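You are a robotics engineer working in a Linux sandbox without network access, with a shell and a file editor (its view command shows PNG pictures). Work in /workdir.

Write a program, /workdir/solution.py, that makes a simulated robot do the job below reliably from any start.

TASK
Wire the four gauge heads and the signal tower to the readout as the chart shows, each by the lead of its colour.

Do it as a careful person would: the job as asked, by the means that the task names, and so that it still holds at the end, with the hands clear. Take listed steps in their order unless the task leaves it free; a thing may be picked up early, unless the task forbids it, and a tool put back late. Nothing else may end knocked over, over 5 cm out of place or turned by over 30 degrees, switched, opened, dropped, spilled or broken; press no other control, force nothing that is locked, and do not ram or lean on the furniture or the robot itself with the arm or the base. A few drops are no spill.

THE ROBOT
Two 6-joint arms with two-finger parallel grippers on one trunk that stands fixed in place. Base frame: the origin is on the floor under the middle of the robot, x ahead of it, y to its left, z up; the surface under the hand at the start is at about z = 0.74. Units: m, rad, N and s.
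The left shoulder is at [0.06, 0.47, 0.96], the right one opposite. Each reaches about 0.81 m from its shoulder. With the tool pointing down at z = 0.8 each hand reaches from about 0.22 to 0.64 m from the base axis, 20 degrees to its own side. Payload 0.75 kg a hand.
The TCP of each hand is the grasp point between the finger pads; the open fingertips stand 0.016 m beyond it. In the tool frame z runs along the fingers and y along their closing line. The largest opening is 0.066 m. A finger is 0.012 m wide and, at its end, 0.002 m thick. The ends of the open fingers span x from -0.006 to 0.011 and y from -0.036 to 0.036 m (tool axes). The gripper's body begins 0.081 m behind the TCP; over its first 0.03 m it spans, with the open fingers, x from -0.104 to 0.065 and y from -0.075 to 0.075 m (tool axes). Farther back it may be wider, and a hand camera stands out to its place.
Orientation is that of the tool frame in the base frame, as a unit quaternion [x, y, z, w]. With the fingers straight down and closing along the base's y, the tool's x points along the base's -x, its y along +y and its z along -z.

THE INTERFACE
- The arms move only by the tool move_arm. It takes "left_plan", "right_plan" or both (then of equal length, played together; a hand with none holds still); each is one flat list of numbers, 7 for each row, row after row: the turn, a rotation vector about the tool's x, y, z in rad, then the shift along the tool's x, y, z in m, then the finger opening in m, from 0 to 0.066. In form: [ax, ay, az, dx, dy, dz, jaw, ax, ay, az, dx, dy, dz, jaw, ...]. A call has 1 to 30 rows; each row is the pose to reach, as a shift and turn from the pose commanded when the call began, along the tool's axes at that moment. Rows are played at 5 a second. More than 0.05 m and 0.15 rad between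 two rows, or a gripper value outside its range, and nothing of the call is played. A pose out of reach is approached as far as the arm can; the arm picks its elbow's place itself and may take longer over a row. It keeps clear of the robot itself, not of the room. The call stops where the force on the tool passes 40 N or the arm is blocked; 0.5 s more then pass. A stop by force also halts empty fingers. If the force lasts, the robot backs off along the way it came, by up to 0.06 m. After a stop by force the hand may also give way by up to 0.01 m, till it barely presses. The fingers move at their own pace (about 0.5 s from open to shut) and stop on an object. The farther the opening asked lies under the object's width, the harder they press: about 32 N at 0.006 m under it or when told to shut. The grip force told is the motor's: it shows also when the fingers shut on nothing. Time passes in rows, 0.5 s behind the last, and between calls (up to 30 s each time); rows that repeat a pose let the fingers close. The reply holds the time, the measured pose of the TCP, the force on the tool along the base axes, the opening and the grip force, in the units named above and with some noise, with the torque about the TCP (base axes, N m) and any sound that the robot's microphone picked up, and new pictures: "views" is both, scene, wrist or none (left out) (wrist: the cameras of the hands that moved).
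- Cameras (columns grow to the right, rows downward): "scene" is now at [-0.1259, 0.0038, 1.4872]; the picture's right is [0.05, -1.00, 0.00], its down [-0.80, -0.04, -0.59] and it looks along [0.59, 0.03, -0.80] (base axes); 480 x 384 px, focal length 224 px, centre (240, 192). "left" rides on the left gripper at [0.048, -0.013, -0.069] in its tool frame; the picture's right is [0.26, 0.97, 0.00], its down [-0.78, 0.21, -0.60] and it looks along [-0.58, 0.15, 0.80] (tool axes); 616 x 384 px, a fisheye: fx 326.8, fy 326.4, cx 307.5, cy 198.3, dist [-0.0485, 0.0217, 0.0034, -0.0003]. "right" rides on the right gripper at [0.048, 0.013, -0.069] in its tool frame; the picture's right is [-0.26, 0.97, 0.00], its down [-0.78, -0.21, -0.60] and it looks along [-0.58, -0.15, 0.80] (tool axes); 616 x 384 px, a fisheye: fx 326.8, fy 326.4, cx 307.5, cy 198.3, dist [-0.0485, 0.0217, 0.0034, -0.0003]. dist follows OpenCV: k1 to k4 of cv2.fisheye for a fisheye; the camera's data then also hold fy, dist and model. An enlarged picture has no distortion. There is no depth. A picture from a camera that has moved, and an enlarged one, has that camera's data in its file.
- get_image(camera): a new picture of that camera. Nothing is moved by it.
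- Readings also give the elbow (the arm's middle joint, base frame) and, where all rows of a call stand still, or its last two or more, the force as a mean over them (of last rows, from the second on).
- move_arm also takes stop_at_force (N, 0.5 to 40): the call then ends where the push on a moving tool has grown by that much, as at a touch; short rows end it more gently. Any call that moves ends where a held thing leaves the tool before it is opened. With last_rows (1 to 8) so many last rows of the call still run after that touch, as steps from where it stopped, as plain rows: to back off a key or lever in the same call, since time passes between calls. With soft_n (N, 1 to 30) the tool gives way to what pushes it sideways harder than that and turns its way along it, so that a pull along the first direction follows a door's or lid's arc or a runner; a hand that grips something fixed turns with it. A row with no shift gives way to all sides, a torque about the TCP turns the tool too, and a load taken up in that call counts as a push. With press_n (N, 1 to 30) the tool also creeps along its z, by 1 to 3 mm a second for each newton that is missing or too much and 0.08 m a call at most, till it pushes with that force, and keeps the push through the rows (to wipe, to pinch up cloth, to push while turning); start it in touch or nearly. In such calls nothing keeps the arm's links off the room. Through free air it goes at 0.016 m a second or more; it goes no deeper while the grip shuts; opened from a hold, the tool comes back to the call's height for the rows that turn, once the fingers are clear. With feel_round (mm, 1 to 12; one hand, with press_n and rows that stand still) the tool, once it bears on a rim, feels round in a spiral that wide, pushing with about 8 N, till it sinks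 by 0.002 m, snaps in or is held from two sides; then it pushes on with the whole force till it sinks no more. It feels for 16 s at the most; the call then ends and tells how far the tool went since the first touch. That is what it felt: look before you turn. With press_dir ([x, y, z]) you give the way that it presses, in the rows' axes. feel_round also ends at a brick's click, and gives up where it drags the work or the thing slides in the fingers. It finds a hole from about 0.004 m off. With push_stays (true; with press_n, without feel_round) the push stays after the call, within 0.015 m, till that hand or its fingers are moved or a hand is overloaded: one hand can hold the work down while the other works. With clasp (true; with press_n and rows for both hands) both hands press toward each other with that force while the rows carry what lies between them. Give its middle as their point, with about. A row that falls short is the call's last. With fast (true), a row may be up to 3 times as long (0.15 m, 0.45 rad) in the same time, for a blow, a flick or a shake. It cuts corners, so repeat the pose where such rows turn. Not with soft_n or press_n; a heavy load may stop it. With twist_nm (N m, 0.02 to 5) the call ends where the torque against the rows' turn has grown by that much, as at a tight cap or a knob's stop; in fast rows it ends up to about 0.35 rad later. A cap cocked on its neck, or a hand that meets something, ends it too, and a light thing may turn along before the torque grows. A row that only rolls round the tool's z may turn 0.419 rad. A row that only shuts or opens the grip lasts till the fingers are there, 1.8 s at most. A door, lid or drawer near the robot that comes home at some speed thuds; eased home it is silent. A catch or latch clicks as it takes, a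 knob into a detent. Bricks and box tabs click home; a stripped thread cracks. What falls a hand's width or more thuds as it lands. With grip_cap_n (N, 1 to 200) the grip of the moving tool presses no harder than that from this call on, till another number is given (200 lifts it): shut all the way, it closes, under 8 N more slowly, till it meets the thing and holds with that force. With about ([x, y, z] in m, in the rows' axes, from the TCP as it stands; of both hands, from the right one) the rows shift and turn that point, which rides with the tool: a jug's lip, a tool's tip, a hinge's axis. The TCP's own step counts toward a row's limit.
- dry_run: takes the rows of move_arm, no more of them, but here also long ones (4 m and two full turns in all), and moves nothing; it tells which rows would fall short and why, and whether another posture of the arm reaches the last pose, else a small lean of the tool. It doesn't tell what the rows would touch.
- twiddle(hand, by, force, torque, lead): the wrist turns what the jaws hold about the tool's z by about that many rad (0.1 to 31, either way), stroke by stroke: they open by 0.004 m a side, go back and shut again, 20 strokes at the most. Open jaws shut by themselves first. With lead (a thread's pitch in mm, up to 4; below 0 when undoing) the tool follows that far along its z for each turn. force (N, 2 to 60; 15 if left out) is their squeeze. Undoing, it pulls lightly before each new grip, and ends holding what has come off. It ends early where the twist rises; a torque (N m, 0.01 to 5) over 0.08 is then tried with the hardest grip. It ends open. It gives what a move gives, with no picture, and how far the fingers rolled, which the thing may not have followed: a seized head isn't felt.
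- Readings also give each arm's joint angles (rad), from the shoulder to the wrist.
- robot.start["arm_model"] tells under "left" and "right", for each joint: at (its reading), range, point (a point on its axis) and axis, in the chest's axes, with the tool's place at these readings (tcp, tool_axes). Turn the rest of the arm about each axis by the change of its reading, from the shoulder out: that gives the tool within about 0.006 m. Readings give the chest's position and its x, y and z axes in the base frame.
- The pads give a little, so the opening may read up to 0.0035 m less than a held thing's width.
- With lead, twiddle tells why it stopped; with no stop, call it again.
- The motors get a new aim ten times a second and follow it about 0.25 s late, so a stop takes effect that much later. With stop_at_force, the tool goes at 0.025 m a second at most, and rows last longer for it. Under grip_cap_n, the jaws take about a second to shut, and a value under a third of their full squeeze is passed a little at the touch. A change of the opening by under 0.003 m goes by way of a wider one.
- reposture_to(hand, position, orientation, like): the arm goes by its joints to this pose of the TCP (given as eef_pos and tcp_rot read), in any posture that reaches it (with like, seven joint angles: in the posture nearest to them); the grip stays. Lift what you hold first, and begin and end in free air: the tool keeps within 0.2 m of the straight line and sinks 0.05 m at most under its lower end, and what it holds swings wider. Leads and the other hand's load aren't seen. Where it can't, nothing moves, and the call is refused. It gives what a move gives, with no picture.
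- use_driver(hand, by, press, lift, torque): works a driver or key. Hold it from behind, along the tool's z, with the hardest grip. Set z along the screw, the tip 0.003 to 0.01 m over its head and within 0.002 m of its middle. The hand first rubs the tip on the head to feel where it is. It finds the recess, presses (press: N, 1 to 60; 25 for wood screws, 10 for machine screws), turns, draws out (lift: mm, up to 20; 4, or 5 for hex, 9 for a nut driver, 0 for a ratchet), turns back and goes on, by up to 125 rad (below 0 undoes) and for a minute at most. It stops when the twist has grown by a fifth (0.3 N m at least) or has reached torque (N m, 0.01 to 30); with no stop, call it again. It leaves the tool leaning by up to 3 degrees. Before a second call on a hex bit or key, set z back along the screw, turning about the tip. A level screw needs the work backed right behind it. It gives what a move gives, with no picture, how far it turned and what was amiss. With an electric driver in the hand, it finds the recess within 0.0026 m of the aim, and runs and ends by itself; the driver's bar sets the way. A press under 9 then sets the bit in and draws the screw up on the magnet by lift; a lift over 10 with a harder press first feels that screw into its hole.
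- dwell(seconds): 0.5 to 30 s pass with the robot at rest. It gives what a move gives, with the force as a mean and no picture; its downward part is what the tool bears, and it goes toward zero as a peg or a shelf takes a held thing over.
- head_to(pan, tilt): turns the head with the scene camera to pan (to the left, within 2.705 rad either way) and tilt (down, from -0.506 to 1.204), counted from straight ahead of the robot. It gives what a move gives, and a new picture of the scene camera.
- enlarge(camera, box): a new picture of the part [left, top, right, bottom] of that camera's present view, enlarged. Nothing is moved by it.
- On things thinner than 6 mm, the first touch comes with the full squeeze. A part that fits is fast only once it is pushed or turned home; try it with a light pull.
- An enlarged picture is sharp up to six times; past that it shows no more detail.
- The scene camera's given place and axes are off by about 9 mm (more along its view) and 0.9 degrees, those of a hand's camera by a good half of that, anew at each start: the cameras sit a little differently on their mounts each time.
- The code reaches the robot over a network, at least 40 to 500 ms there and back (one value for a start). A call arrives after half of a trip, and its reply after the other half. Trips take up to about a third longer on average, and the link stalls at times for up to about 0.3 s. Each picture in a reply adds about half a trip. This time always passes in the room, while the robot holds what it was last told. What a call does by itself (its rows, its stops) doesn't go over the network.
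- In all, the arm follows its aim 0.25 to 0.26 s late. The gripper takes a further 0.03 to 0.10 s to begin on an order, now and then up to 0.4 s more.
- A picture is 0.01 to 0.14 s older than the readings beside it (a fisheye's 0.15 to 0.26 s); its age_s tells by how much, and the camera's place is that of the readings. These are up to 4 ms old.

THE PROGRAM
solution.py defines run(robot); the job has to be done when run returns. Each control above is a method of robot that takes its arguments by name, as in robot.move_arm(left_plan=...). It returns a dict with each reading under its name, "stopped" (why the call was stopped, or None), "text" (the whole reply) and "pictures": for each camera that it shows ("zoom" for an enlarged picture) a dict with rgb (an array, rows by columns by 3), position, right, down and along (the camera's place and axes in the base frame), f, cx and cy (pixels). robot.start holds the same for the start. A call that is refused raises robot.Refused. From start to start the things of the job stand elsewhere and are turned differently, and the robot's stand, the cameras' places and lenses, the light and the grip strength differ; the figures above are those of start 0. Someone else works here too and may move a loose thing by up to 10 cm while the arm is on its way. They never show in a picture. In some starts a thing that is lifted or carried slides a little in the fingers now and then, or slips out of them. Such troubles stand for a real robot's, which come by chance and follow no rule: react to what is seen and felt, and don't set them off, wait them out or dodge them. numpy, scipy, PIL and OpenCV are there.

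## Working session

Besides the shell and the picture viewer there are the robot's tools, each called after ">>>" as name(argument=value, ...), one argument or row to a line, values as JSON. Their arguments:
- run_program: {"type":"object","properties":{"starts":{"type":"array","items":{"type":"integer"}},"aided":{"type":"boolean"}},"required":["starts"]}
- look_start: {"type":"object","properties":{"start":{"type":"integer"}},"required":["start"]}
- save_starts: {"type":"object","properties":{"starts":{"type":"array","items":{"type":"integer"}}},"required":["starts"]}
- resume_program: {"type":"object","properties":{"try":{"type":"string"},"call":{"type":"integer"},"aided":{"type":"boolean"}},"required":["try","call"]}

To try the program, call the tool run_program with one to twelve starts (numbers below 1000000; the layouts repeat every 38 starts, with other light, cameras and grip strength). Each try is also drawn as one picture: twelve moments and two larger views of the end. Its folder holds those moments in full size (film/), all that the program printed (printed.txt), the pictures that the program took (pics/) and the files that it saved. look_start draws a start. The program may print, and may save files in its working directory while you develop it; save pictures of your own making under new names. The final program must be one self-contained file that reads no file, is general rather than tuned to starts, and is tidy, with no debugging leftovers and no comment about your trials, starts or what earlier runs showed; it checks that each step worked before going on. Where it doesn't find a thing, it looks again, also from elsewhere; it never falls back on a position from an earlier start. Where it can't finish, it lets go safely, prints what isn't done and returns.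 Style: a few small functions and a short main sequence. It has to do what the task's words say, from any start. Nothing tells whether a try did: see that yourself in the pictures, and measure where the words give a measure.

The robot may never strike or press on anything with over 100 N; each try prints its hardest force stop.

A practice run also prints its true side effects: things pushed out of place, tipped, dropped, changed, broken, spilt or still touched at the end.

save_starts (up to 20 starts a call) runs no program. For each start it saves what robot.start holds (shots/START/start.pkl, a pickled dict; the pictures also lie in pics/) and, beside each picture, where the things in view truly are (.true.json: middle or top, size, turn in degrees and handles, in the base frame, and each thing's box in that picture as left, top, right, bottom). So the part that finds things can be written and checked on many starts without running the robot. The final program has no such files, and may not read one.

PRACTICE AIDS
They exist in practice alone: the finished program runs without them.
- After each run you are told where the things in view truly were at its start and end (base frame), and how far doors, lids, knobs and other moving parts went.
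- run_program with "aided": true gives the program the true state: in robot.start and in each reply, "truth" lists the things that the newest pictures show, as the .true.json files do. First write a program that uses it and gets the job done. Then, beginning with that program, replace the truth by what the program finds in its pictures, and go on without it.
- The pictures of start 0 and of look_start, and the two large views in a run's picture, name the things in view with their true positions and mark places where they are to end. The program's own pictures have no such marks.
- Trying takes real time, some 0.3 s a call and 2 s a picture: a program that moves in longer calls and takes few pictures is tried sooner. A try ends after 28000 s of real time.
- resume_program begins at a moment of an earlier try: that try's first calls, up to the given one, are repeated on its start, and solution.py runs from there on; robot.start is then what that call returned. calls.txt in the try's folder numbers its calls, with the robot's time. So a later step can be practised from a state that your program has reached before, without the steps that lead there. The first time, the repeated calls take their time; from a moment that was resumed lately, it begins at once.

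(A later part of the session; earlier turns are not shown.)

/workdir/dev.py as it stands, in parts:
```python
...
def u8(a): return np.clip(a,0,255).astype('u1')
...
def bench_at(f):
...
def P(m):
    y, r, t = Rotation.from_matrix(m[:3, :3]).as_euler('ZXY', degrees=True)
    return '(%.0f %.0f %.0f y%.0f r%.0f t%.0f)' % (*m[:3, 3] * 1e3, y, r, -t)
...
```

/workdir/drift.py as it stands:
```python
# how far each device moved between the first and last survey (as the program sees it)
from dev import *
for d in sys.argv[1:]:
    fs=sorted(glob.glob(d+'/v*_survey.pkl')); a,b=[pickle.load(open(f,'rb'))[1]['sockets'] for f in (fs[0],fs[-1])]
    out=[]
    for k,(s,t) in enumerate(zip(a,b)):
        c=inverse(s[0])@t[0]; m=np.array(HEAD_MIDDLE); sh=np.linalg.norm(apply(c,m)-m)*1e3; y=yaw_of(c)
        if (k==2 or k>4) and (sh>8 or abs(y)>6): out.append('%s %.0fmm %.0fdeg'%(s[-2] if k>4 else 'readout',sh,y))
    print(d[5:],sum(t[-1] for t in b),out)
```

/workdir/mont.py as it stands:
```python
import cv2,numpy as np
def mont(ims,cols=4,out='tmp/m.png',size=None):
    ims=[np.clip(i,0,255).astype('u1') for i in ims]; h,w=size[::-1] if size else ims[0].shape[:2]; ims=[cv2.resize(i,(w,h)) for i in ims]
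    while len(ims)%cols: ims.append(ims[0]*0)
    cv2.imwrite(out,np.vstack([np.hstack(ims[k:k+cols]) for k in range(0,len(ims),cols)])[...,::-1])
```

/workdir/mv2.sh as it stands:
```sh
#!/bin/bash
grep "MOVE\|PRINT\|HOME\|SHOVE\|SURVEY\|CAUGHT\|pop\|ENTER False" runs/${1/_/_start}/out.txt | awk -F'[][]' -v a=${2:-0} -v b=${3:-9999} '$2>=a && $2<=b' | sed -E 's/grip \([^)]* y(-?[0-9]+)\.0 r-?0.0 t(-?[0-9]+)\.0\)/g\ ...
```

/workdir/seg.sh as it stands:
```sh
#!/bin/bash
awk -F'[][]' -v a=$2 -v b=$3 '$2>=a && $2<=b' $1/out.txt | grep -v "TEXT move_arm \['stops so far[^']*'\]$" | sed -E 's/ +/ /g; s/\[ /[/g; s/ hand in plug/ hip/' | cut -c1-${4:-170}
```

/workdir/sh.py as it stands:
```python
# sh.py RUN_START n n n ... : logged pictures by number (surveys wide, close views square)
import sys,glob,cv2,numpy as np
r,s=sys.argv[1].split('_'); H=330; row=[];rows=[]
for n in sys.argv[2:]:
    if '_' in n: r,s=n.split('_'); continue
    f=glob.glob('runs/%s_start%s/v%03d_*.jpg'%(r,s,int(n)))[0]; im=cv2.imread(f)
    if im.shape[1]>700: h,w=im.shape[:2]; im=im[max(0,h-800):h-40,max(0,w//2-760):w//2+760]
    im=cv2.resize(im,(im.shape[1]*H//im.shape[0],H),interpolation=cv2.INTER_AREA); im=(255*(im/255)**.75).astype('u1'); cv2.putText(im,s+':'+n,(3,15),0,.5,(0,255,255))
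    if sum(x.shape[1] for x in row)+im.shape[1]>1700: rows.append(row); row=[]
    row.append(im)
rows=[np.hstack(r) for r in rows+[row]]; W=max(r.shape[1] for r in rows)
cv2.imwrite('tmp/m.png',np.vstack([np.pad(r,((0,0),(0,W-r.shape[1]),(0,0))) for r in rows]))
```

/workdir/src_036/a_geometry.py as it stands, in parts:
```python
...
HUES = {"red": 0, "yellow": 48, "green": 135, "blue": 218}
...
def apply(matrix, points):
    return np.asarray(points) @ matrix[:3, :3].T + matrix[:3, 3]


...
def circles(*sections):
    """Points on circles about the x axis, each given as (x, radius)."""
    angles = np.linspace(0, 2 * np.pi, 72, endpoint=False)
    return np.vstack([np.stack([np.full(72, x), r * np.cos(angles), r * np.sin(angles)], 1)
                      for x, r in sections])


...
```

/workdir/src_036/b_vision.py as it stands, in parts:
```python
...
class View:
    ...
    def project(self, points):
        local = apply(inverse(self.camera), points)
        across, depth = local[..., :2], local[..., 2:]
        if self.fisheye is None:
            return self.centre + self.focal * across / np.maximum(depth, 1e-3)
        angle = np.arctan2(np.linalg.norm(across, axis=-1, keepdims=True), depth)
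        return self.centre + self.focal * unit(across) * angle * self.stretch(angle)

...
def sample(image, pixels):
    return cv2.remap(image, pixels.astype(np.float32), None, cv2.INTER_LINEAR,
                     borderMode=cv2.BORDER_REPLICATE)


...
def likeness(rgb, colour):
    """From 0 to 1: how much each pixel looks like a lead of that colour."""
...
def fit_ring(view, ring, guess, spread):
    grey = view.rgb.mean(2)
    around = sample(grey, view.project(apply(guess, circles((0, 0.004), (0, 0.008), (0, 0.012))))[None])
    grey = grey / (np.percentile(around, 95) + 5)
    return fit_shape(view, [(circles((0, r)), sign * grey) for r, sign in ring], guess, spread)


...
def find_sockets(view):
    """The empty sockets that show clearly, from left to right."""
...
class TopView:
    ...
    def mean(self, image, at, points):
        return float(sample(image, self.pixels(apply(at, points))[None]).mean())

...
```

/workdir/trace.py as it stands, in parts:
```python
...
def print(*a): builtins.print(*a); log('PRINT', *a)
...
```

>>> run_program(
  starts=[450661,581044,516224,106435,422902,585585,215018,271333,162248,447484],
)

```text
start 450661: the program ran to its end; ended at 998 s after 640 calls; force stops 0; side effects: none; picture: runs/039_start450661/film.png
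truly, at the start (base frame, m): blue lead middle [0.302, -0.028, 0.743]; blue plug middle [0.294, 0.108, 0.747], turned 169.0 degrees; blue plug middle [0.338, 0.103, 0.747], turned 5.0 degrees; yellow lead middle [0.478, 0.371, 0.743]; yellow plug middle [0.397, 0.261, 0.747], turned -21.0 degrees; yellow plug middle [0.436, 0.241, 0.747], turned 150.0 degrees; green lead middle [0.331, -0.341, 0.743]; green plug middle [0.305, -0.208, 0.747], turned 177.0 degrees; green plug middle [0.349, -0.206, 0.747], turned 7.0 degrees; red lead middle [0.409, -0.031, 0.743]; red plug middle [0.387, 0.103, 0.747], turned 175.0 degrees; red plug middle [0.431, 0.103, 0.747], turned 173.0 degrees; black lead middle [0.455, -0.3, 0.743]; black plug middle [0.443, -0.172, 0.747], turned -174.0 degrees; black plug middle [0.486, -0.165, 0.747], turned 11.0 degrees; flatness head middle [0.546, -0.309, 0.81], turned -88.0 degrees
truly, at the end (base frame, m): blue lead middle [0.418, 0.203, 0.767]; blue plug middle [0.483, 0.055, 0.77], turned 93.0 degrees; blue plug middle [0.505, 0.344, 0.771], turned -106.0 degrees; yellow lead middle [0.344, 0.16, 0.752]; yellow plug middle [0.484, 0.1, 0.77], turned -91.0 degrees; yellow plug middle [0.465, 0.223, 0.77], turned 77.0 degrees; green lead middle [0.406, -0.177, 0.765]; green plug middle [0.481, -0.038, 0.77], turned -91.0 degrees; green plug middle [0.521, -0.197, 0.77], turned 92.0 degrees; red lead middle [0.416, -0.15, 0.769]; red plug middle [0.482, 0.008, 0.77], turned 90.0 degrees; red plug middle [0.483, -0.29, 0.77], turned 93.0 degrees; black lead middle [0.45, -0.25, 0.758]; black plug middle [0.481, -0.084, 0.77], turned -91.0 degrees; flatness head middle [0.542, -0.291, 0.81], turned -91.0 degrees; thickness head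 middle [0.563, 0.339, 0.815], turned -95.0 degrees
Looking again: the fingers do not hold the black plug.
Looking again: the blue plug cannot be pushed in as it is held.
Looking again: the blue plug does not lie as it seemed to.
Looking again: the blue plug does not lie as it seemed to.
Looking again: the blue plug does not lie as it seemed to.
Looking again: the blue plug does not lie as it seemed to.

start 581044: the program ran to its end; ended at 1557 s after 1131 calls; force stops 0; side effects: none; picture: runs/039_start581044/film.png
truly, at the start (base frame, m): blue lead middle [0.361, 0.016, 0.743]; blue plug middle [0.277, 0.124, 0.747], turned -156.0 degrees; blue plug middle [0.316, 0.145, 0.747], turned 116.0 degrees; yellow lead middle [0.481, 0.348, 0.743]; yellow plug middle [0.387, 0.249, 0.747], turned -31.0 degrees; yellow plug middle [0.424, 0.224, 0.747], turned 141.0 degrees; green lead middle [0.253, -0.338, 0.742]; green plug middle [0.294, -0.208, 0.747], turned -27.0 degrees; green plug middle [0.333, -0.228, 0.747], turned -27.0 degrees; red lead middle [0.402, -0.125, 0.744]; red plug middle [0.44, 0.01, 0.748], turned 162.0 degrees; red plug middle [0.476, -0.015, 0.747], turned 150.0 degrees; black lead middle [0.426, -0.351, 0.743]; black plug middle [0.414, -0.216, 0.747], turned 167.0 degrees; black plug middle [0.458, -0.219, 0.747], turned 6.0 degrees; bore head middle [0.557, 0.211, 0.797], turned -100.0 degrees
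truly, at the end (base frame, m): blue lead middle [0.503, 0.22, 0.773]; blue plug middle [0.545, 0.065, 0.77], turned 79.0 degrees; blue plug middle [0.54, 0.373, 0.771], turned 81.0 degrees; yellow lead middle [0.399, 0.179, 0.751]; yellow plug middle [0.553, 0.109, 0.77], turned -108.0 degrees; yellow plug middle [0.499, 0.221, 0.77], turned -124.0 degrees; green lead middle [0.393, -0.108, 0.756]; green plug middle [0.531, -0.028, 0.77], turned -101.0 degrees; green plug middle [0.513, -0.195, 0.77], turned -97.0 degrees; red lead middle [0.435, -0.133, 0.76]; red plug middle [0.501, -0.305, 0.77], turned -114.0 degrees; red plug middle [0.537, 0.019, 0.77], turned 80.0 degrees; black lead middle [0.427, -0.216, 0.755]; black plug middle [0.485, -0.389, 0.77], turned -113.0 degrees; black plug middle [0.524, -0.073, 0.77], turned 84.0 degrees; signal tower middle [0.539, -0.407, 0.814], turned -108.0 degrees
Looking again: the blue plug does not lie as it seemed to.
Looking again: the blue plug does not lie as it seemed to.
Looking again: the blue plug does not lie as it seemed to.
Looking again: the blue plug does not lie as it seemed to.
Looking again: the blue plug does not lie as it seemed to.
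Looking again: the blue plug does not lie as it seemed to.
Looking again: the blue plug does not lie as it seemed to.
Looking again: the blue plug does not lie as it seemed to.

start 516224: the program ran to its end; ended at 620 s after 515 calls; force stops 1, the hardest at 40 N; side effects: none; picture: runs/039_start516224/film.png
truly, at the start (base frame, m): blue lead middle [0.313, -0.054, 0.743]; blue plug middle [0.288, 0.08, 0.747], turned 177.0 degrees; blue plug middle [0.332, 0.081, 0.747], turned 12.0 degrees; yellow lead middle [0.426, 0.387, 0.743]; yellow plug middle [0.368, 0.263, 0.747], turned -11.0 degrees; yellow plug middle [0.41, 0.251, 0.747], turned 161.0 degrees; green lead middle [0.263, -0.337, 0.742]; green plug middle [0.313, -0.21, 0.747], turned -31.0 degrees; green plug middle [0.35, -0.233, 0.747], turned -31.0 degrees; red lead middle [0.404, 0.043, 0.743]; red plug middle [0.447, 0.172, 0.747], turned 146.0 degrees; red plug middle [0.486, 0.152, 0.747], turned 145.0 degrees; black lead middle [0.393, -0.283, 0.743]; black plug middle [0.384, -0.144, 0.747], turned 159.0 degrees; black plug middle [0.425, -0.159, 0.747], turned -16.0 degrees; runout head middle [0.514, -0.136, 0.787], turned -105.0 degrees
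truly, at the end (base frame, m): blue lead middle [0.466, 0.258, 0.757]; blue plug middle [0.615, 0.405, 0.769], turned -54.0 degrees; blue plug middle [0.531, 0.112, 0.77], turned -95.0 degrees; yellow lead middle [0.395, 0.199, 0.753]; yellow plug middle [0.508, 0.258, 0.77], turned 103.0 degrees; yellow plug middle [0.528, 0.157, 0.77], turned -84.0 degrees; green lead middle [0.407, -0.048, 0.766]; green plug middle [0.459, -0.121, 0.77], turned -104.0 degrees; green plug middle [0.531, 0.019, 0.77], turned 91.0 degrees; red lead middle [0.456, -0.1, 0.775]; red plug middle [0.53, 0.065, 0.77], turned 97.0 degrees; red plug middle [0.53, -0.257, 0.769], turned 90.0 degrees; black lead middle [0.438, -0.168, 0.761]; black plug middle [0.533, -0.027, 0.77], turned 81.0 degrees; black plug middle [0.488, -0.364, 0.77], turned 90.0 degrees; signal tower middle [0.549, -0.363, 0.814], turned -88.0 degrees
Looking again: the blue plug cannot be pushed in as it is held.

start 106435: the program ran to its end; ended at 1014 s after 624 calls; force stops 0; side effects: none; picture: runs/039_start106435/film.png
truly, at the start (base frame, m): blue lead middle [0.384, -0.103, 0.743]; blue plug middle [0.301, 0.005, 0.747], turned -159.0 degrees; blue plug middle [0.34, 0.026, 0.747], turned 49.0 degrees; yellow lead middle [0.361, 0.387, 0.743]; yellow plug middle [0.397, 0.255, 0.747], turned 29.0 degrees; yellow plug middle [0.436, 0.273, 0.747], turned -159.0 degrees; green lead middle [0.358, -0.384, 0.743]; green plug middle [0.3, -0.261, 0.747], turned -169.0 degrees; green plug middle [0.342, -0.249, 0.747], turned 19.0 degrees; red lead middle [0.481, -0.007, 0.743]; red plug middle [0.439, 0.115, 0.747], turned -163.0 degrees; red plug middle [0.48, 0.13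, 0.747], turned -166.0 degrees; black lead middle [0.32, -0.287, 0.747]; black plug middle [0.318, -0.155, 0.747], turned 169.0 degrees; black plug middle [0.362, -0.159, 0.747], turned -4.0 degrees; runout head middle [0.533, -0.19, 0.787], turned -97.0 degrees
truly, at the end (base frame, m): blue lead middle [0.388, 0.165, 0.761]; blue plug middle [0.487, 0.044, 0.77], turned -77.0 degrees; blue plug middle [0.436, 0.369, 0.77], turned 95.0 degrees; yellow lead middle [0.355, 0.149, 0.752]; yellow plug middle [0.485, 0.09, 0.77], turned -90.0 degrees; yellow plug middle [0.487, 0.225, 0.771], turned 86.0 degrees; green lead middle [0.393, -0.062, 0.759]; green plug middle [0.49, -0.048, 0.77], turned -85.0 degrees; green plug middle [0.475, -0.183, 0.77], turned 81.0 degrees; red lead middle [0.41, -0.106, 0.767]; red plug middle [0.487, -0.002, 0.77], turned 92.0 degrees; red plug middle [0.467, -0.294, 0.77], turned 84.0 degrees; black lead middle [0.352, -0.217, 0.756]; black plug middle [0.488, -0.094, 0.769], turned -74.0 degrees; black plug middle [0.45, -0.359, 0.77], turned 65.0 degrees; signal tower middle [0.504, -0.382, 0.814], turned -113.0 degrees
Looking again: something holds the red cable back.
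Looking again: the right arm fell short (stopped in row 21 (right hand): the held thing left the tool; the commanded pose is now the measured one).
Looking again: another lead is caught on the blue plug.

start 422902: the program ran to its end; ended at 652 s after 451 calls; force stops 0; side effects: none; picture: runs/039_start422902/film.png
truly, at the start (base frame, m): blue lead middle [0.29, -0.102, 0.743]; blue plug middle [0.262, 0.031, 0.747], turned 175.0 degrees; blue plug middle [0.306, 0.033, 0.747], turned 26.0 degrees; yellow lead middle [0.328, 0.363, 0.743]; yellow plug middle [0.367, 0.232, 0.747], turned 31.0 degrees; yellow plug middle [0.406, 0.251, 0.747], turned -157.0 degrees; green lead middle [0.345, -0.294, 0.743]; green plug middle [0.31, -0.162, 0.747], turned 177.0 degrees; green plug middle [0.354, -0.158, 0.747], turned 15.0 degrees; red lead middle [0.419, -0.081, 0.743]; red plug middle [0.401, 0.027, 0.747], turned -176.0 degrees; red plug middle [0.444, 0.033, 0.747], turned 177.0 degrees; black lead middle [0.468, -0.293, 0.743]; black plug middle [0.421, -0.168, 0.747], turned -171.0 degrees; black plug middle [0.463, -0.157, 0.747], turned 17.0 degrees; runout head middle [0.568, -0.179, 0.787], turned -96.0 degrees
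truly, at the end (base frame, m): blue lead middle [0.457, 0.206, 0.756]; blue plug middle [0.617, 0.35, 0.77], turned -53.0 degrees; blue plug middle [0.498, 0.059, 0.77], turned 95.0 degrees; yellow lead middle [0.385, 0.158, 0.751]; yellow plug middle [0.494, 0.105, 0.77], turned 94.0 degrees; yellow plug middle [0.535, 0.217, 0.77], turned 108.0 degrees; green lead middle [0.376, -0.106, 0.752]; green plug middle [0.504, -0.032, 0.77], turned -86.0 degrees; green plug middle [0.509, -0.173, 0.77], turned 89.0 degrees; red lead middle [0.416, -0.125, 0.767]; red plug middle [0.511, -0.296, 0.77], turned -104.0 degrees; red plug middle [0.501, 0.013, 0.77], turned -96.0 degrees; black lead middle [0.471, -0.259, 0.752]; black plug middle [0.508, -0.079, 0.77], turned 94.0 degrees; signal tower middle [0.556, -0.391, 0.814], turned -96.0 degrees; flatness head middle [0.569, -0.297, 0.81], turned -91.0 degrees
Looking again: the red plug cannot be pushed in as it is held.

start 585585: the program ran to its end; ended at 717 s after 455 calls; force stops 0; side effects: none; picture: runs/039_start585585/film.png
truly, at the start (base frame, m): blue lead middle [0.363, 0.071, 0.743]; blue plug middle [0.303, 0.193, 0.747], turned -168.0 degrees; blue plug middle [0.344, 0.206, 0.747], turned 28.0 degrees; yellow lead middle [0.429, 0.336, 0.743]; yellow plug middle [0.404, 0.208, 0.747], turned -11.0 degrees; yellow plug middle [0.446, 0.198, 0.747], turned 165.0 degrees; green lead middle [0.348, -0.351, 0.743]; green plug middle [0.298, -0.225, 0.747], turned -172.0 degrees; green plug middle [0.341, -0.216, 0.747], turned 18.0 degrees; red lead middle [0.333, -0.112, 0.743]; red plug middle [0.387, 0.013, 0.747], turned 141.0 degrees; red plug middle [0.424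, -0.011, 0.747], turned 140.0 degrees; black lead middle [0.463, -0.323, 0.743]; black plug middle [0.419, -0.195, 0.747], turned -175.0 degrees; black plug middle [0.462, -0.187, 0.747], turned 16.0 degrees; flatness head middle [0.544, -0.302, 0.81], turned -86.0 degrees
truly, at the end (base frame, m): blue lead middle [0.423, 0.175, 0.761]; blue plug middle [0.464, 0.058, 0.77], turned -90.0 degrees; blue plug middle [0.454, 0.337, 0.77], turned 114.0 degrees; yellow lead middle [0.34, 0.157, 0.751]; yellow plug middle [0.461, 0.103, 0.77], turned -87.0 degrees; yellow plug middle [0.476, 0.229, 0.77], turned 82.0 degrees; green lead middle [0.37, -0.15, 0.755]; green plug middle [0.469, -0.035, 0.77], turned -87.0 degrees; green plug middle [0.515, -0.19, 0.77], turned 110.0 degrees; red lead middle [0.382, -0.149, 0.757]; red plug middle [0.486, -0.306, 0.77], turned -93.0 degrees; red plug middle [0.465, 0.011, 0.769], turned 94.0 degrees; black lead middle [0.375, -0.242, 0.755]; black plug middle [0.471, -0.08, 0.77], turned -86.0 degrees; black plug middle [0.493, -0.394, 0.77], turned -106.0 degrees; thickness head middle [0.511, 0.351, 0.815], turned -76.0 degrees

start 215018: the program ran to its end; ended at 772 s after 520 calls; force stops 0; side effects: none; picture: runs/039_start215018/film.png
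truly, at the start (base frame, m): blue lead middle [0.295, -0.018, 0.743]; blue plug middle [0.305, 0.118, 0.747], turned 162.0 degrees; blue plug middle [0.348, 0.108, 0.747], turned -2.0 degrees; yellow lead middle [0.396, 0.246, 0.743]; yellow plug middle [0.391, 0.11, 0.747], turned 12.0 degrees; yellow plug middle [0.434, 0.115, 0.747], turned -176.0 degrees; green lead middle [0.345, -0.387, 0.743]; green plug middle [0.276, -0.27, 0.747], turned -164.0 degrees; green plug middle [0.316, -0.254, 0.747], turned 27.0 degrees; red lead middle [0.408, -0.168, 0.743]; red plug middle [0.408, -0.039, 0.747], turned 147.0 degrees; red plug middle [0.446, -0.061, 0.747], turned 84.0 degrees; black lead middle [0.478, -0.369, 0.77]; black plug middle [0.444, -0.252, 0.748], turned -168.0 degrees; black plug middle [0.485, -0.24, 0.747], turned 18.0 degrees; flatness head middle [0.512, -0.4, 0.81], turned -93.0 degrees
truly, at the end (base frame, m): blue lead middle [0.431, 0.092, 0.764]; blue plug middle [0.541, -0.042, 0.77], turned -93.0 degrees; blue plug middle [0.495, 0.249, 0.77], turned 104.0 degrees; yellow lead middle [0.38, 0.019, 0.754]; yellow plug middle [0.542, 0.004, 0.77], turned 84.0 degrees; yellow plug middle [0.468, 0.102, 0.77], turned 106.0 degrees; green lead middle [0.395, -0.195, 0.753]; green plug middle [0.541, -0.134, 0.77], turned -90.0 degrees; green plug middle [0.509, -0.281, 0.77], turned -102.0 degrees; red lead middle [0.43, -0.26, 0.757]; red plug middle [0.455, -0.389, 0.77], turned -97.0 degrees; red plug middle [0.542, -0.088, 0.77], turned 92.0 degrees; black lead middle [0.478, -0.35, 0.76]; black plug middle [0.618, -0.465, 0.77], turned 105.0 degrees; black plug middle [0.542, -0.181, 0.77], turned 91.0 degrees; flatness head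 middle [0.514, -0.393, 0.81], turned -94.0 degrees
Looking again: another lead is caught on the blue plug.

start 271333: the program ran to its end; ended at 674 s after 518 calls; force stops 1, the hardest at 40 N; side effects: none; picture: runs/039_start271333/film.png
truly, at the start (base frame, m): blue lead middle [0.268, -0.095, 0.743]; blue plug middle [0.284, 0.04, 0.747], turned 37.0 degrees; blue plug middle [0.326, 0.027, 0.747], turned -7.0 degrees; yellow lead middle [0.498, 0.29, 0.743]; yellow plug middle [0.442, 0.165, 0.747], turned -10.0 degrees; yellow plug middle [0.484, 0.154, 0.747], turned 162.0 degrees; green lead middle [0.378, -0.438, 0.743]; green plug middle [0.286, -0.337, 0.747], turned -152.0 degrees; green plug middle [0.322, -0.313, 0.747], turned 39.0 degrees; red lead middle [0.473, -0.198, 0.744]; red plug middle [0.409, -0.078, 0.747], turned 20.0 degrees; red plug middle [0.451, -0.063, 0.747], turned 19.0 degrees; black lead middle [0.485, -0.298, 0.744]; flatness head middle [0.58, -0.402, 0.81], turned -97.0 degrees; runout head middle [0.581, -0.287, 0.787], turned -86.0 degrees; signal tower middle [0.586, -0.503, 0.814], turned -102.0 degrees
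truly, at the end (base frame, m): blue lead middle [0.481, 0.108, 0.768]; blue plug middle [0.545, -0.044, 0.77], turned -89.0 degrees; blue plug middle [0.591, 0.252, 0.77], turned -87.0 degrees; yellow lead middle [0.408, 0.078, 0.753]; yellow plug middle [0.549, 0.001, 0.77], turned 84.0 degrees; yellow plug middle [0.525, 0.141, 0.77], turned 67.0 degrees; green lead middle [0.453, -0.282, 0.76]; green plug middle [0.537, -0.137, 0.77], turned -90.0 degrees; green plug middle [0.523, -0.292, 0.77], turned 99.0 degrees; red lead middle [0.47, -0.268, 0.761]; red plug middle [0.522, -0.395, 0.77], turned -103.0 degrees; red plug middle [0.541, -0.091, 0.77], turned -94.0 degrees; black lead middle [0.465, -0.352, 0.766]; black plug middle [0.529, -0.491, 0.77], turned 78.0 degrees; black plug middle [0.534, -0.182, 0.77], turned -96.0 degrees; signal tower middle [0.586, -0.503, 0.814], turned -102.0 degrees
Looking again: the right arm fell short (stopped in row 1 (right hand): the force on the tool passed its limit at 40 N (the readings are from after the stop); the commanded pose is now the measured one).

start 162248: the program ran to its end; ended at 707 s after 470 calls; force stops 0; side effects: none; picture: runs/039_start162248/film.png
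truly, at the start (base frame, m): blue lead middle [0.376, 0.072, 0.749]; blue plug middle [0.277, 0.163, 0.747], turned -145.0 degrees; blue plug middle [0.311, 0.189, 0.747], turned 40.0 degrees; yellow lead middle [0.417, 0.335, 0.743]; yellow plug middle [0.401, 0.199, 0.747], turned 7.0 degrees; yellow plug middle [0.444, 0.201, 0.747], turned 179.0 degrees; green lead middle [0.306, -0.344, 0.743]; green plug middle [0.27, -0.213, 0.747], turned -179.0 degrees; green plug middle [0.314, -0.208, 0.747], turned 12.0 degrees; red lead middle [0.373, -0.057, 0.743]; red plug middle [0.394, 0.078, 0.747], turned 157.0 degrees; red plug middle [0.435, 0.064, 0.747], turned 147.0 degrees; black lead middle [0.42, -0.337, 0.743]; black plug middle [0.39, -0.204, 0.747], turned 178.0 degrees; black plug middle [0.434, -0.202, 0.747], turned 9.0 degrees; gauge readout middle [0.58, 0.006, 0.8], turned -101.0 degrees
truly, at the end (base frame, m): blue lead middle [0.431, 0.161, 0.764]; blue plug middle [0.48, 0.367, 0.769], turned -68.0 degrees; blue plug middle [0.516, 0.065, 0.77], turned -103.0 degrees; yellow lead middle [0.377, 0.15, 0.751]; yellow plug middle [0.526, 0.11, 0.77], turned -91.0 degrees; yellow plug middle [0.486, 0.224, 0.769], turned 110.0 degrees; green lead middle [0.359, -0.103, 0.753]; green plug middle [0.5, -0.025, 0.77], turned -98.0 degrees; green plug middle [0.472, -0.191, 0.77], turned -98.0 degrees; red lead middle [0.439, -0.099, 0.768]; red plug middle [0.508, 0.019, 0.77], turned 82.0 degrees; red plug middle [0.481, -0.309, 0.77], turned 63.0 degrees; black lead middle [0.505, -0.184, 0.791]; black plug middle [0.49, -0.07, 0.77], turned 80.0 degrees; thickness head middle [0.537, 0.383, 0.815], turned -75.0 degrees; flatness head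 middle [0.533, -0.336, 0.81], turned -115.0 degrees

start 447484: the program ran to its end; ended at 697 s after 511 calls; force stops 0; side effects: none; picture: runs/039_start447484/film.png
truly, at the start (base frame, m): blue lead middle [0.376, -0.039, 0.743]; blue plug middle [0.313, 0.082, 0.747], turned -170.0 degrees; blue plug middle [0.355, 0.096, 0.747], turned 42.0 degrees; yellow lead middle [0.489, 0.405, 0.743]; yellow plug middle [0.421, 0.287, 0.747], turned -16.0 degrees; yellow plug middle [0.462, 0.272, 0.747], turned 157.0 degrees; green lead middle [0.361, -0.27, 0.744]; green plug middle [0.272, -0.167, 0.747], turned 32.0 degrees; green plug middle [0.308, -0.145, 0.747], turned 29.0 degrees; red lead middle [0.464, 0.077, 0.743]; red plug middle [0.375, 0.181, 0.747], turned -155.0 degrees; red plug middle [0.413, 0.203, 0.747], turned -156.0 degrees; black lead middle [0.401, -0.232, 0.743]; black plug middle [0.406, -0.095, 0.747], turned 168.0 degrees; black plug middle [0.448, -0.105, 0.747], turned 153.0 degrees; runout head middle [0.573, -0.135, 0.787], turned -84.0 degrees
truly, at the end (base frame, m): blue lead middle [0.494, 0.277, 0.765]; blue plug middle [0.642, 0.394, 0.77], turned -135.0 degrees; blue plug middle [0.528, 0.106, 0.77], turned -87.0 degrees; yellow lead middle [0.384, 0.199, 0.752]; yellow plug middle [0.521, 0.152, 0.77], turned 100.0 degrees; yellow plug middle [0.503, 0.293, 0.77], turned 96.0 degrees; green lead middle [0.427, -0.104, 0.758]; green plug middle [0.544, 0.015, 0.77], turned -80.0 degrees; green plug middle [0.515, -0.141, 0.77], turned -90.0 degrees; red lead middle [0.468, -0.103, 0.766]; red plug middle [0.537, 0.061, 0.77], turned -79.0 degrees; red plug middle [0.525, -0.259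, 0.771], turned 132.0 degrees; black lead middle [0.473, -0.217, 0.758]; black plug middle [0.527, -0.351, 0.77], turned -97.0 degrees; black plug middle [0.552, -0.03, 0.77], turned -80.0 degrees; signal tower middle [0.585, -0.349, 0.814], turned -88.0 degrees
Looking again: something holds the green plug back.
```

```bash
cd /workdir && python3 drift.py runs/039_*; ./mv2.sh 039_581044 | tail -48;  ./mv2.sh 039_450661 400 | tail -22
```

```text
039_start106435 10 ['readout 29mm 0deg', 'red 28mm -2deg', 'black 27mm -19deg']
039_start162248 10 ['black 33mm -1deg', 'red 38mm -24deg']
039_start215018 10 []
039_start271333 10 []
039_start422902 10 []
039_start447484 10 []
039_start450661 10 ['blue 40mm -21deg', 'red 18mm -3deg', 'black 42mm 23deg']
039_start516224 10 ['black 18mm -4deg']
039_start581044 10 ['blue 35mm -22deg']
039_start585585 10 []
[63] v002 [63] SHOVE blue (515 369 y12) -> (549 379 y-9.7) 2 steps (-5.0 0.0 -10 y-0.0) trouble blue 25.0+0.0>0.0 yellow 0.0+0.0>0.0 green 0.0+0.0>0.0 red 0.0+0
[96] v003  left yellow (412 218 y-123) g-0,23 connect (508 224 y-8.6) costs 0.4 0.0 0.0 tangle 0.00
[115] HOME yellow 2 left (0.0 -0.0 -0.1 y0.0 r0.2 t-0.5) True 1 [-10.6, 4.1, 2.4]
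[128] v012  left yellow (376 241 y-112) g-0,23 connect (562 113 y-8.3) costs 1.0 0.0 0.0 tangle 0.00
[148] HOME yellow 1 left (0.2 0.2 -0.6 y-0.7 r0.3 t-0.5) True 2 [-14.2, 4.8, 1.7]
[161] v021  left blue (268 137 y119 r-16) g-0,23 connect (555 68 y-8.3) costs 2.2 0.4 0.0 tangle 0.03
[185] HOME blue 1 left (-0.1 0.5 -2.0 y0.2 r0.5 t-0.7) True 3 [-13.0, 5.6, 2.0]
[198] v030  left blue (309 161 y134 r-16) g-0,23 connect (547 377 y-9.4) costs 2.1 0.4 0.0 tangle 0.02
x x x [240] HOME blue 2 left (0.1 -0.0 1.3 y-1.0 r-0.3 t-0.1) True 1 [-10.9, -0.2, 3.7]
[253] v054  right black (415 -200 y87) g-0,23 connect (498 -386 y-18) costs 0.8 0.0 0.0 tangle 0.00
[272] HOME black 2 right (0.0 0.2 -0.3 y-0.3 r-0.0 t-0.3) True 1 [-13.0, 1.3, 4.9]
[285] v063  left blue (496 101 y150 r-24) g180,23 hand_over (460 360 y90) costs 14 3.3 0.0 tangle 0.50
[332] blue plug does not lie as it seemed to.
[343] v065  left blue (528 91 y-7.3 r24) g-0,23 connect (546 377 y-2.2) costs 4.1 2.0 0.0 tangle 0.06
[384] blue plug does not lie as it seemed to.
[395] v067  right black (459 -203 y87 r-8.0) g-0,23 connect (535 -68 y-8.4) costs 1.5 0.1 0.0 tangle 0.00
[458] HOME black 1 right (-0.7 0.5 -0.0 y0.0 r-0.7 t-0.4) True 1 [-13.0, -3.5, 4.7]
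[471] v076  left blue (544 73 y-9.9 r8.0) g-0,23 connect (546 377 y-2.7) costs 4.0 0.1 0.0 tangle 0.07
[512] blue plug does not lie as it seemed to.
[523] v078  left blue (527 90 y-9.0 r24) g-0,29 connect (546 377 y-4.8 r8.0) costs 8.5 2.3 0.3 tangle 0.08
[564] blue plug does not lie as it seemed to.
[575] v080  left blue (497 101 y150 r-24) g180,29 hand_over (460 360 y90) costs 17 3.8 0.0 tangle 0.38
[622] blue plug does not lie as it seemed to.
[633] v082  right red (449 28 y74) g-0,23 connect (516 -299 y0.6) costs 1.6 0.0 0.0 tangle 0.02
[697] HOME red 2 right (-1.0 0.8 0.2 y-0.4 r0.4 t-0.7) True 2 [-12.2, -1.4, -0.9]
[710] v091  right red (480 1.5 y65 r-16) g-0,23 connect (549 22 y-8.3 r24) costs 3.4 0.5 2.2 tangle 0.03
[776] HOME red 1 right (-0.8 1.8 -2.1 y0.7 r23) True 4 [-17.8, -2.0, 4.3]
[789] v100  left blue (496 99 y152 r-24) g180,15 hand_over (460 360 y90) costs 18 3.4 0.0 tangle 0.31
[836] blue plug does not lie as it seemed to.
[847] v102  right green (339 -213 y63) g-0,23 connect (525 -188 y1.8) costs 0.8 0.0 0.0 tangle 0.00
[866] HOME green 2 right (0.5 -0.1 0.0 y-0.2 r-0.2 t-0.1) True 1 [-12.6, -3.3, 4.3]
[879] v111  right green (300 -193 y60 r8.0) g-0,23 connect (542 -22 y-8.3 r8.0) costs 1.5 0.1 0.1 tangle 0.00
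[903] HOME green 1 right (1.5 0.7 -1.8 y1.0 r7.5 t0.2) True 5 [-12.1, 5.1, -0.6]
[916] v120  left blue (493 96 y150 r-16) g180,23 hand_over (460 360 y90) costs 23 1.9 0.0 tangle 0.40
[963] blue plug does not lie as it seemed to.
[974] v122  left blue (498 101 y150 r-24) g180,36 hand_over (460 360 y90) costs 28 4.2 0.0 tangle 0.43
[1021] blue plug does not lie as it seemed to.
[1032] v124  left blue (499 387 742 y-54) g-0,23 tug (421 431 y-54) costs 8.2 0.0 0.0 tangle 0.14
[1082] TEXT move_arm ['heard: pop']
[1099] v125  left blue (421 356 y-122) g-0,15 connect (547 377 y-9.4) costs 7.2 0.4 0.4 tangle 0.18
[1118] HOME blue 2 left (0.2 -0.1 0.3 y0.1 r-0.1 t-0.9) True 1 [-13.3, 1.7, 3.5]
[1131] v134 [410] v068  left yellow (392 247 y-117) g-0,23 connect (497 97 y-1.1) costs 0.7 0.0 0.0 tangle 0.00
[429] HOME yellow 1 left (0.2 0.1 -0.0 y0.5 r0.4 t0.3) True 1 [-11.3, 5.2, 4.3]
[440] v077  left yellow (467 226 y-24) g-0,23 connect (479 218 y-11) costs 0.3 0.0 0.0 tangle 0.01
[459] HOME yellow 2 left (-1.0 -0.0 0.3 y0.1 r0.0 t-0.4) True 1 [-11.4, 3.9, 2.0]
[470] v086  left blue (295 118 y83) g-0,23 connect (496 51 y-1.8) costs 0.9 0.0 0.0 tangle 0.00
[490] HOME blue 1 left (0.5 -0.3 -0.1 y0.2 r0.4 t-0.5) True 2 [-15.0, 4.4, 3.9]
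[501] v095  left blue (339 114 y84) g-0,23 connect (518 340 y-5.3) costs 3.0 0.0 0.0 tangle 0.11
[512] CAUGHT 9
[517] blue plug cannot be pushed in as it is held.
[529] v101  left blue (304 174 y128 r-16) g-0,23 connect (518 340 y-5.3) costs 5.0 0.4 0.0 tangle 0.12
[533] blue plug does not lie as it seemed to.
[543] v103  left blue (304 174 y128 r-16) g-0,29 hand_over (310 330 y90) costs 6.3 0.7 0.0 tangle 0.12
[547] blue plug does not lie as it seemed to.
[557] v105  left blue (304 174 y127 r-16) g-0,29 connect (518 340 y-5.3 r8.0) costs 7.6 0.7 0.3 tangle 0.12
[561] blue plug does not lie as it seemed to.
[571] v107  right blue (304 174 y128 r-24) g-0,23 hand_over (310 60 y90) costs 9.6 1.0 0.0 tangle 0.13
[574] blue plug does not lie as it seemed to.
[583] v109  left blue (331 138 742 y140 r-8.0) g-0,23 tug (380 126 y140 r-16) costs 6.7 0.1 1.0 tangle 0.12
[610] v110  left blue (346 164 y108) g-0,15 connect (518 339 y-5.4) costs 4.9 0.4 0.4 tangle 0.00
[629] HOME blue 2 left (-0.3 -0.0 0.7 y-0.2 r-0.2 t-0.9) True 1 [-12.3, 2.2, 3.7]
[640] v119 
```

```bash
cd /workdir && cat > t63.py <<'E'
from dev import *
ims=[]
for n in (54,63):
    f=glob.glob('runs/039_start581044/v%03d_survey.pkl'%n)
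    if not f: print(n,'no pkl'); continue
    b,v=bench_at(f[0])
    for s in find_sockets(v):
        at,found=fit_ring(v,s.ring,s.at,(0,0,0.25,0.001,0.001,0))
        hole=sample(v.rgb, v.project(apply(s.at, circles((0, 0.003))))[None])
        print(n,P(s.at),len(s.ring),'%.2f'%found,hole.mean((0,1)),[round(float(likeness(hole,c).mean()),2) for c in HUES])
    h=[h for h in b.heads if h.colour=='blue'][0]
    x,y=v.project(h.at[:3,3]).astype(int)
    ims.append(cv2.resize(u8(255*(v.rgb[y-60:y+60,x-70:x+70,::-1]/255)**.7),None,fx=4,fy=4,interpolation=cv2.INTER_CUBIC))
cv2.imwrite('tmp/m.png',np.hstack(ims))
E
python3 t63.py; ls runs/039_start581044/*.pkl | wc -l
```

```text
54 (549 23 770 y-9 r0 t-0) 1 1.00 [18.516 18.739 13.099] [0.0, 0.0, 0.0, 0.0]
54 (542 -23 770 y-8 r0 t-0) 1 1.00 [17.87  17.046 12.742] [0.0, 0.01, 0.0, 0.0]
54 (536 -68 770 y-8 r0 t-0) 1 1.00 [19.365 17.853 14.089] [0.0, 0.0, 0.0, 0.0]
54 (525 -189 770 y2 r0 t-0) 2 1.00 [20.048 18.765 14.082] [0.0, 0.0, 0.0, 0.0]
54 (516 -299 770 y0 r0 t-0) 2 1.00 [21.594 21.209 14.134] [0.0, 0.0, 0.0, 0.0]
54 (499 -387 770 y-18 r0 t-0) 2 1.00 [19.356 18.704 12.627] [0.0, 0.0, 0.0, 0.0]
63 (547 378 770 y-4 r0 t-0) 2 0.72 [ 8.769 38.757 93.055] [0.0, 0.0, 0.0, 1.0]
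63 (549 23 770 y-9 r0 t-0) 1 1.00 [17.882 16.916 11.503] [0.0, 0.02, 0.0, 0.0]
63 (542 -23 770 y-8 r0 t-0) 1 1.00 [19.491 18.63  13.791] [0.0, 0.0, 0.0, 0.0]
63 (536 -68 770 y-8 r0 t-0) 1 1.00 [18.684 18.698 13.426] [0.0, 0.0, 0.0, 0.0]
63 (525 -189 770 y2 r0 t-0) 2 1.00 [19.39  18.805 13.148] [0.0, 0.01, 0.0, 0.0]
63 (516 -299 770 y1 r0 t-0) 2 1.00 [20.303 18.935 13.61 ] [0.0, 0.0, 0.0, 0.0]
135
```

View /workdir/tmp/m.png

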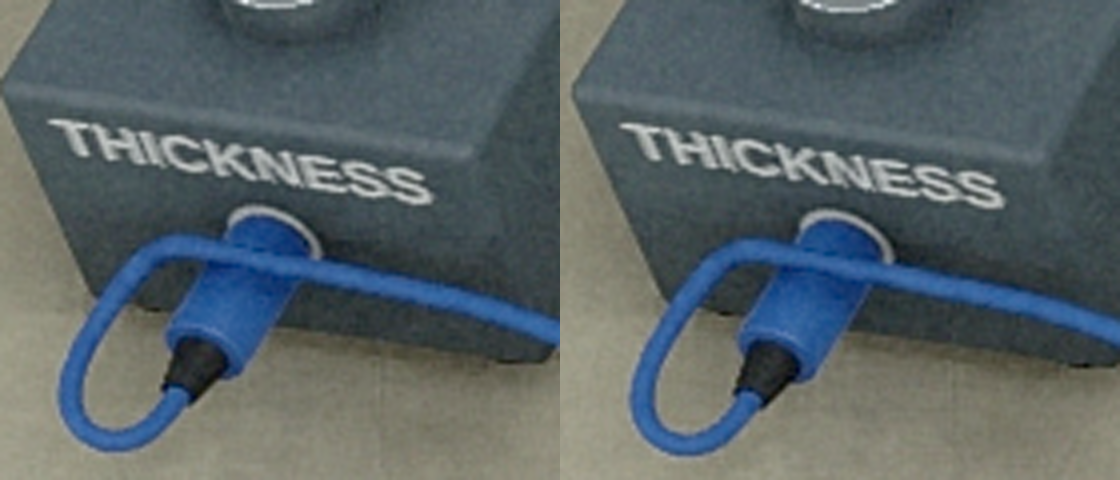

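```bash
cd /workdir && ./seg.sh runs/039_start450661 530 533 170; grep -B3 -A1 "passed its limit" runs/039_start516224/out.txt runs/039_start271333/out.txt -h | sed -E 's/ +/ /g' | cut -c1-170; ./mv2.sh 039_106435 | cut -c1-120 | head -40; python3 sh.py 039_450661 101 102 108
```

```text
[531] go l 36 (308.1 151.9 786.4 y128.0 r-16.0 t23.0) err [1.1 -2.9 -0.8] F [1.1, -1.1, 0.8] 0.0255 
[532] go l 1 (311.4 154.4 772.0 y128.0 r-16.0 t23.0) err [0.1 -2.2 -0.5] F [-0.4, -1.1, 1.4] 0.0255 
[533] plug v102_blue.jpg (299.8 181.3 747.7 y109.4 r0.2 t1.3) d (8.2 -0.4 0.4 y-18.6 r0.2 t1.3) f 0.30 hip (-30.7 -1.3 24.4 y18.8 r-16.2 t21.5)
[533] PRINT Looking again: the blue plug does not lie as it seemed to.
[223] HOME green 1 right (1.6 1.7 -5.3 y-0.1 r15.8 t-0.7) True 7 [3.6, 4.4, 5.1]
[224] go r 1 (526.8 20.2 761.6 y0.4 r15.6 t17.6) err [-0.1 -0.1 0.2] F [0.8, 0.1, 0.9] 0.0138 
[226] go r 2 (516.9 9.4 796.7 y0.2 r15.6 t17.9) err [-3.9 1.6 0.4] F [5.8, 7.6, -2.3] 0.0294 
[227] TEXT move_arm ['stopped in row 7 (right hand): the force on the tool passed its limit at 40 N (the readings are from after the stop); the commanded pose is now the 
[228] go r 2 (481.7 -29.1 851.9 y0.1 r6.1 t10.9) err [ 0.8 6.5 11.5] F [4.7, 4.7, -1.0] 0.0298 
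--
[250] go r 2 (442.0 -192.7 743.0 y88.2 r0.0 t23.0) err [-0.8 -0.8 -0.1] F [-2.3, -1.2, 1.8] 0.0237 
[251] go r 2 (442.0 -192.7 741.4 y88.2 r0.0 t23.0) err [-0.6 -0.7 1.4] F [-3.4, -2.1, 4.7] 0.024 
[252] go r 2 (442.0 -192.7 740.0 y88.2 r0.0 t23.0) err [ 0.2 -0.3 2.9] F [-3.2, -3.4, 7.7] 0.0243 
[253] TEXT move_arm ['stopped in row 1 (right hand): the force on the tool passed its limit at 40 N (the readings are from after the stop); the commanded pose is now the 
[253] PRINT Looking again: the right arm fell short (stopped in row 1 (right hand): the force on the tool passed its limit at 40 N (the readings are from after the stop);
[254] go r 5 (442.0 -192.7 739.9 y88.2 r0.0 t23.0) err [1.7 0.2 3. ] F [-2.9, -2.1, 4.9] 0.0026 
[58] v002  right black (318 -141 y83) g-0,23 connect (522 -71 y1.0) costs 0.9 0.0 0.0 tangle 0.00
[77] HOME black 1 right (-0.5 -0.3 -0.3 y-0.3 r-0.1 t-0.5) True 1 [-12.7, -5.3, 2.9]
[88] v011  right black (365 -144 y98) g-0,23 connect (486 -392 y-4.7) costs 2.7 0.0 0.0 tangle 0.10
[107] HOME black 2 right (-0.6 -0.2 -0.6 y-0.5 r0.3 t-0.6) True 1 [-12.7, -0.8, 4.8]
[118] v020  right green (295 -247 y106) g-0,23 connect (521 -25 y1.0) costs 1.3 0.0 0.0 tangle 0.00
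[138] HOME green 1 right (1.1 -0.6 -0.6 y0.4 r-0.8 t0.2) True 2 [-11.3, -2.3, 2.2]
[149] v029  right green (388 -262 y-18) g-0,23 connect (486 -183 y-6.7) costs 2.5 0.0 0.0 tangle 0.03
[169] HOME green 2 right (0.4 -0.5 -0.2 y0.2 r-0.5 t-0.1) True 2 [-14.2, -2.7, 4.2]
[180] v038  left red (434 127 y110 r-16) g-0,23 connect (520 20 y1.0) costs 1.9 0.4 0.0 tangle 0.05
[200] HOME red 1 left (0.7 0.6 -0.4 y0.1 r0.5) True 2 [-13.8, 3.3, 3.0]
[211] v047  left red (475 141 y109 r-16) g180,23 hand_over (370 -60 y90) costs 6.5 1.5 0.0 tangle 0.05
[234] v051  right red (337 -40 y124) g-0,23 connect (508 -298 y-0.9) costs 4.6 0.0 0.0 tangle 0.21
[254] HOME red 2 right (-1.4 0.7 -1.2 y-0.5 r0.5 t-1.1) True 2 [-14.3, -1.8, 3.2]
[265] v060  left yellow (400 245 y-65) g-0,23 connect (518 112 y0.9) costs 0.9 0.0 0.0 tangle 0.01
[284] HOME yellow 1 left (0.1 -0.5 0.3 y0.4 r-0.1 t-0.2) True 1 [-12.4, 4.7, 3.8]
[295] v069  left yellow (462 278 y1.1) g-0,23 connect (499 226 y2.7) costs 1.3 0.0 0.0 tangle 0.06
[314] HOME yellow 2 left (-1.2 -0.0 0.5 y0.1 r0.3 t-0.6) True 1 [-11.4, 1.6, 1.9]
[325] v078  right blue (424 -187 742 y97 r-8.0) g-0,23 tug (397 -273 y97) costs 5.9 0.3 0.0 tangle 0.40
[343] TEXT move_arm ['heard: pop']
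[350] v079  right red (345 -268 742 y-37) g-0,23 tug (296 -279 y-37) costs 5.9 0.0 0.2 tangle 0.53
[364] PRINT Looking again: something holds the red cable back.
[375] v080  right red (329 -300 y-34) g-0,23 connect (479 -295 y-2.2) costs 4.5 0.0 0.0 tangle 0.25
[394] HOME red 2 right (0.2 0.1 0.2 y-0.1 r-0.4 t-0.4) True 1 [-12.6, -2.9, 3.8]
[405] v089  right blue (388 -187 y100 r-8.0) g-0,29 connect (498 45 y1.5 r8.0) costs 2.2 0.5 0.3 tangle 0.02
[420] right arm fell short (stopped in row 21 (right hand): the held thing left the tool; the commanded pose is now the 
[432] v093  right blue (385 -245 y115) g-0,23 connect (498 45 y1.5 r8.0) costs 5.4 0.4 1.2 tangle 0.09
[468] CAUGHT -33
[470] CAUGHT -37
[470] PRINT Looking again: another lead is caught on the blue plug.
[482] v098  right blue (386 -242 y115) g-0,23 hand_over (310 30 y90) costs 4.0 0.1 0.0 tangle 0.01
[518] CAUGHT -32
[532] v103  right blue (307 -21 y102) g-0,29 connect (498 45 y1.4 r8.0) costs 4.1 0.3 0.3 tangle 0.01
[551] HOME blue 1 right (0.6 0.0 -0.3 y-0.2 r8.0 t-0.2) True 1 [-12.9, -9.4, 4.5]
[562] v112  right blue (393 -65 742 y-0.3) g-0,23 tug (303 -64 y-0.3) costs 8.7 0.0 0.2 tangle 0.14
[592] v113  left blue (389 -70 y-13) g-0,23 connect (448 370 y2.2) costs 5.8 0.0 0.0 tangle 0.22
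[613] HOME blue 2 left (0.6 -0.2 -1.0 y0.7 r-0.8 t-0.5) True 3 [-12.7, 0.1, -0.3]
[624] v122 
```

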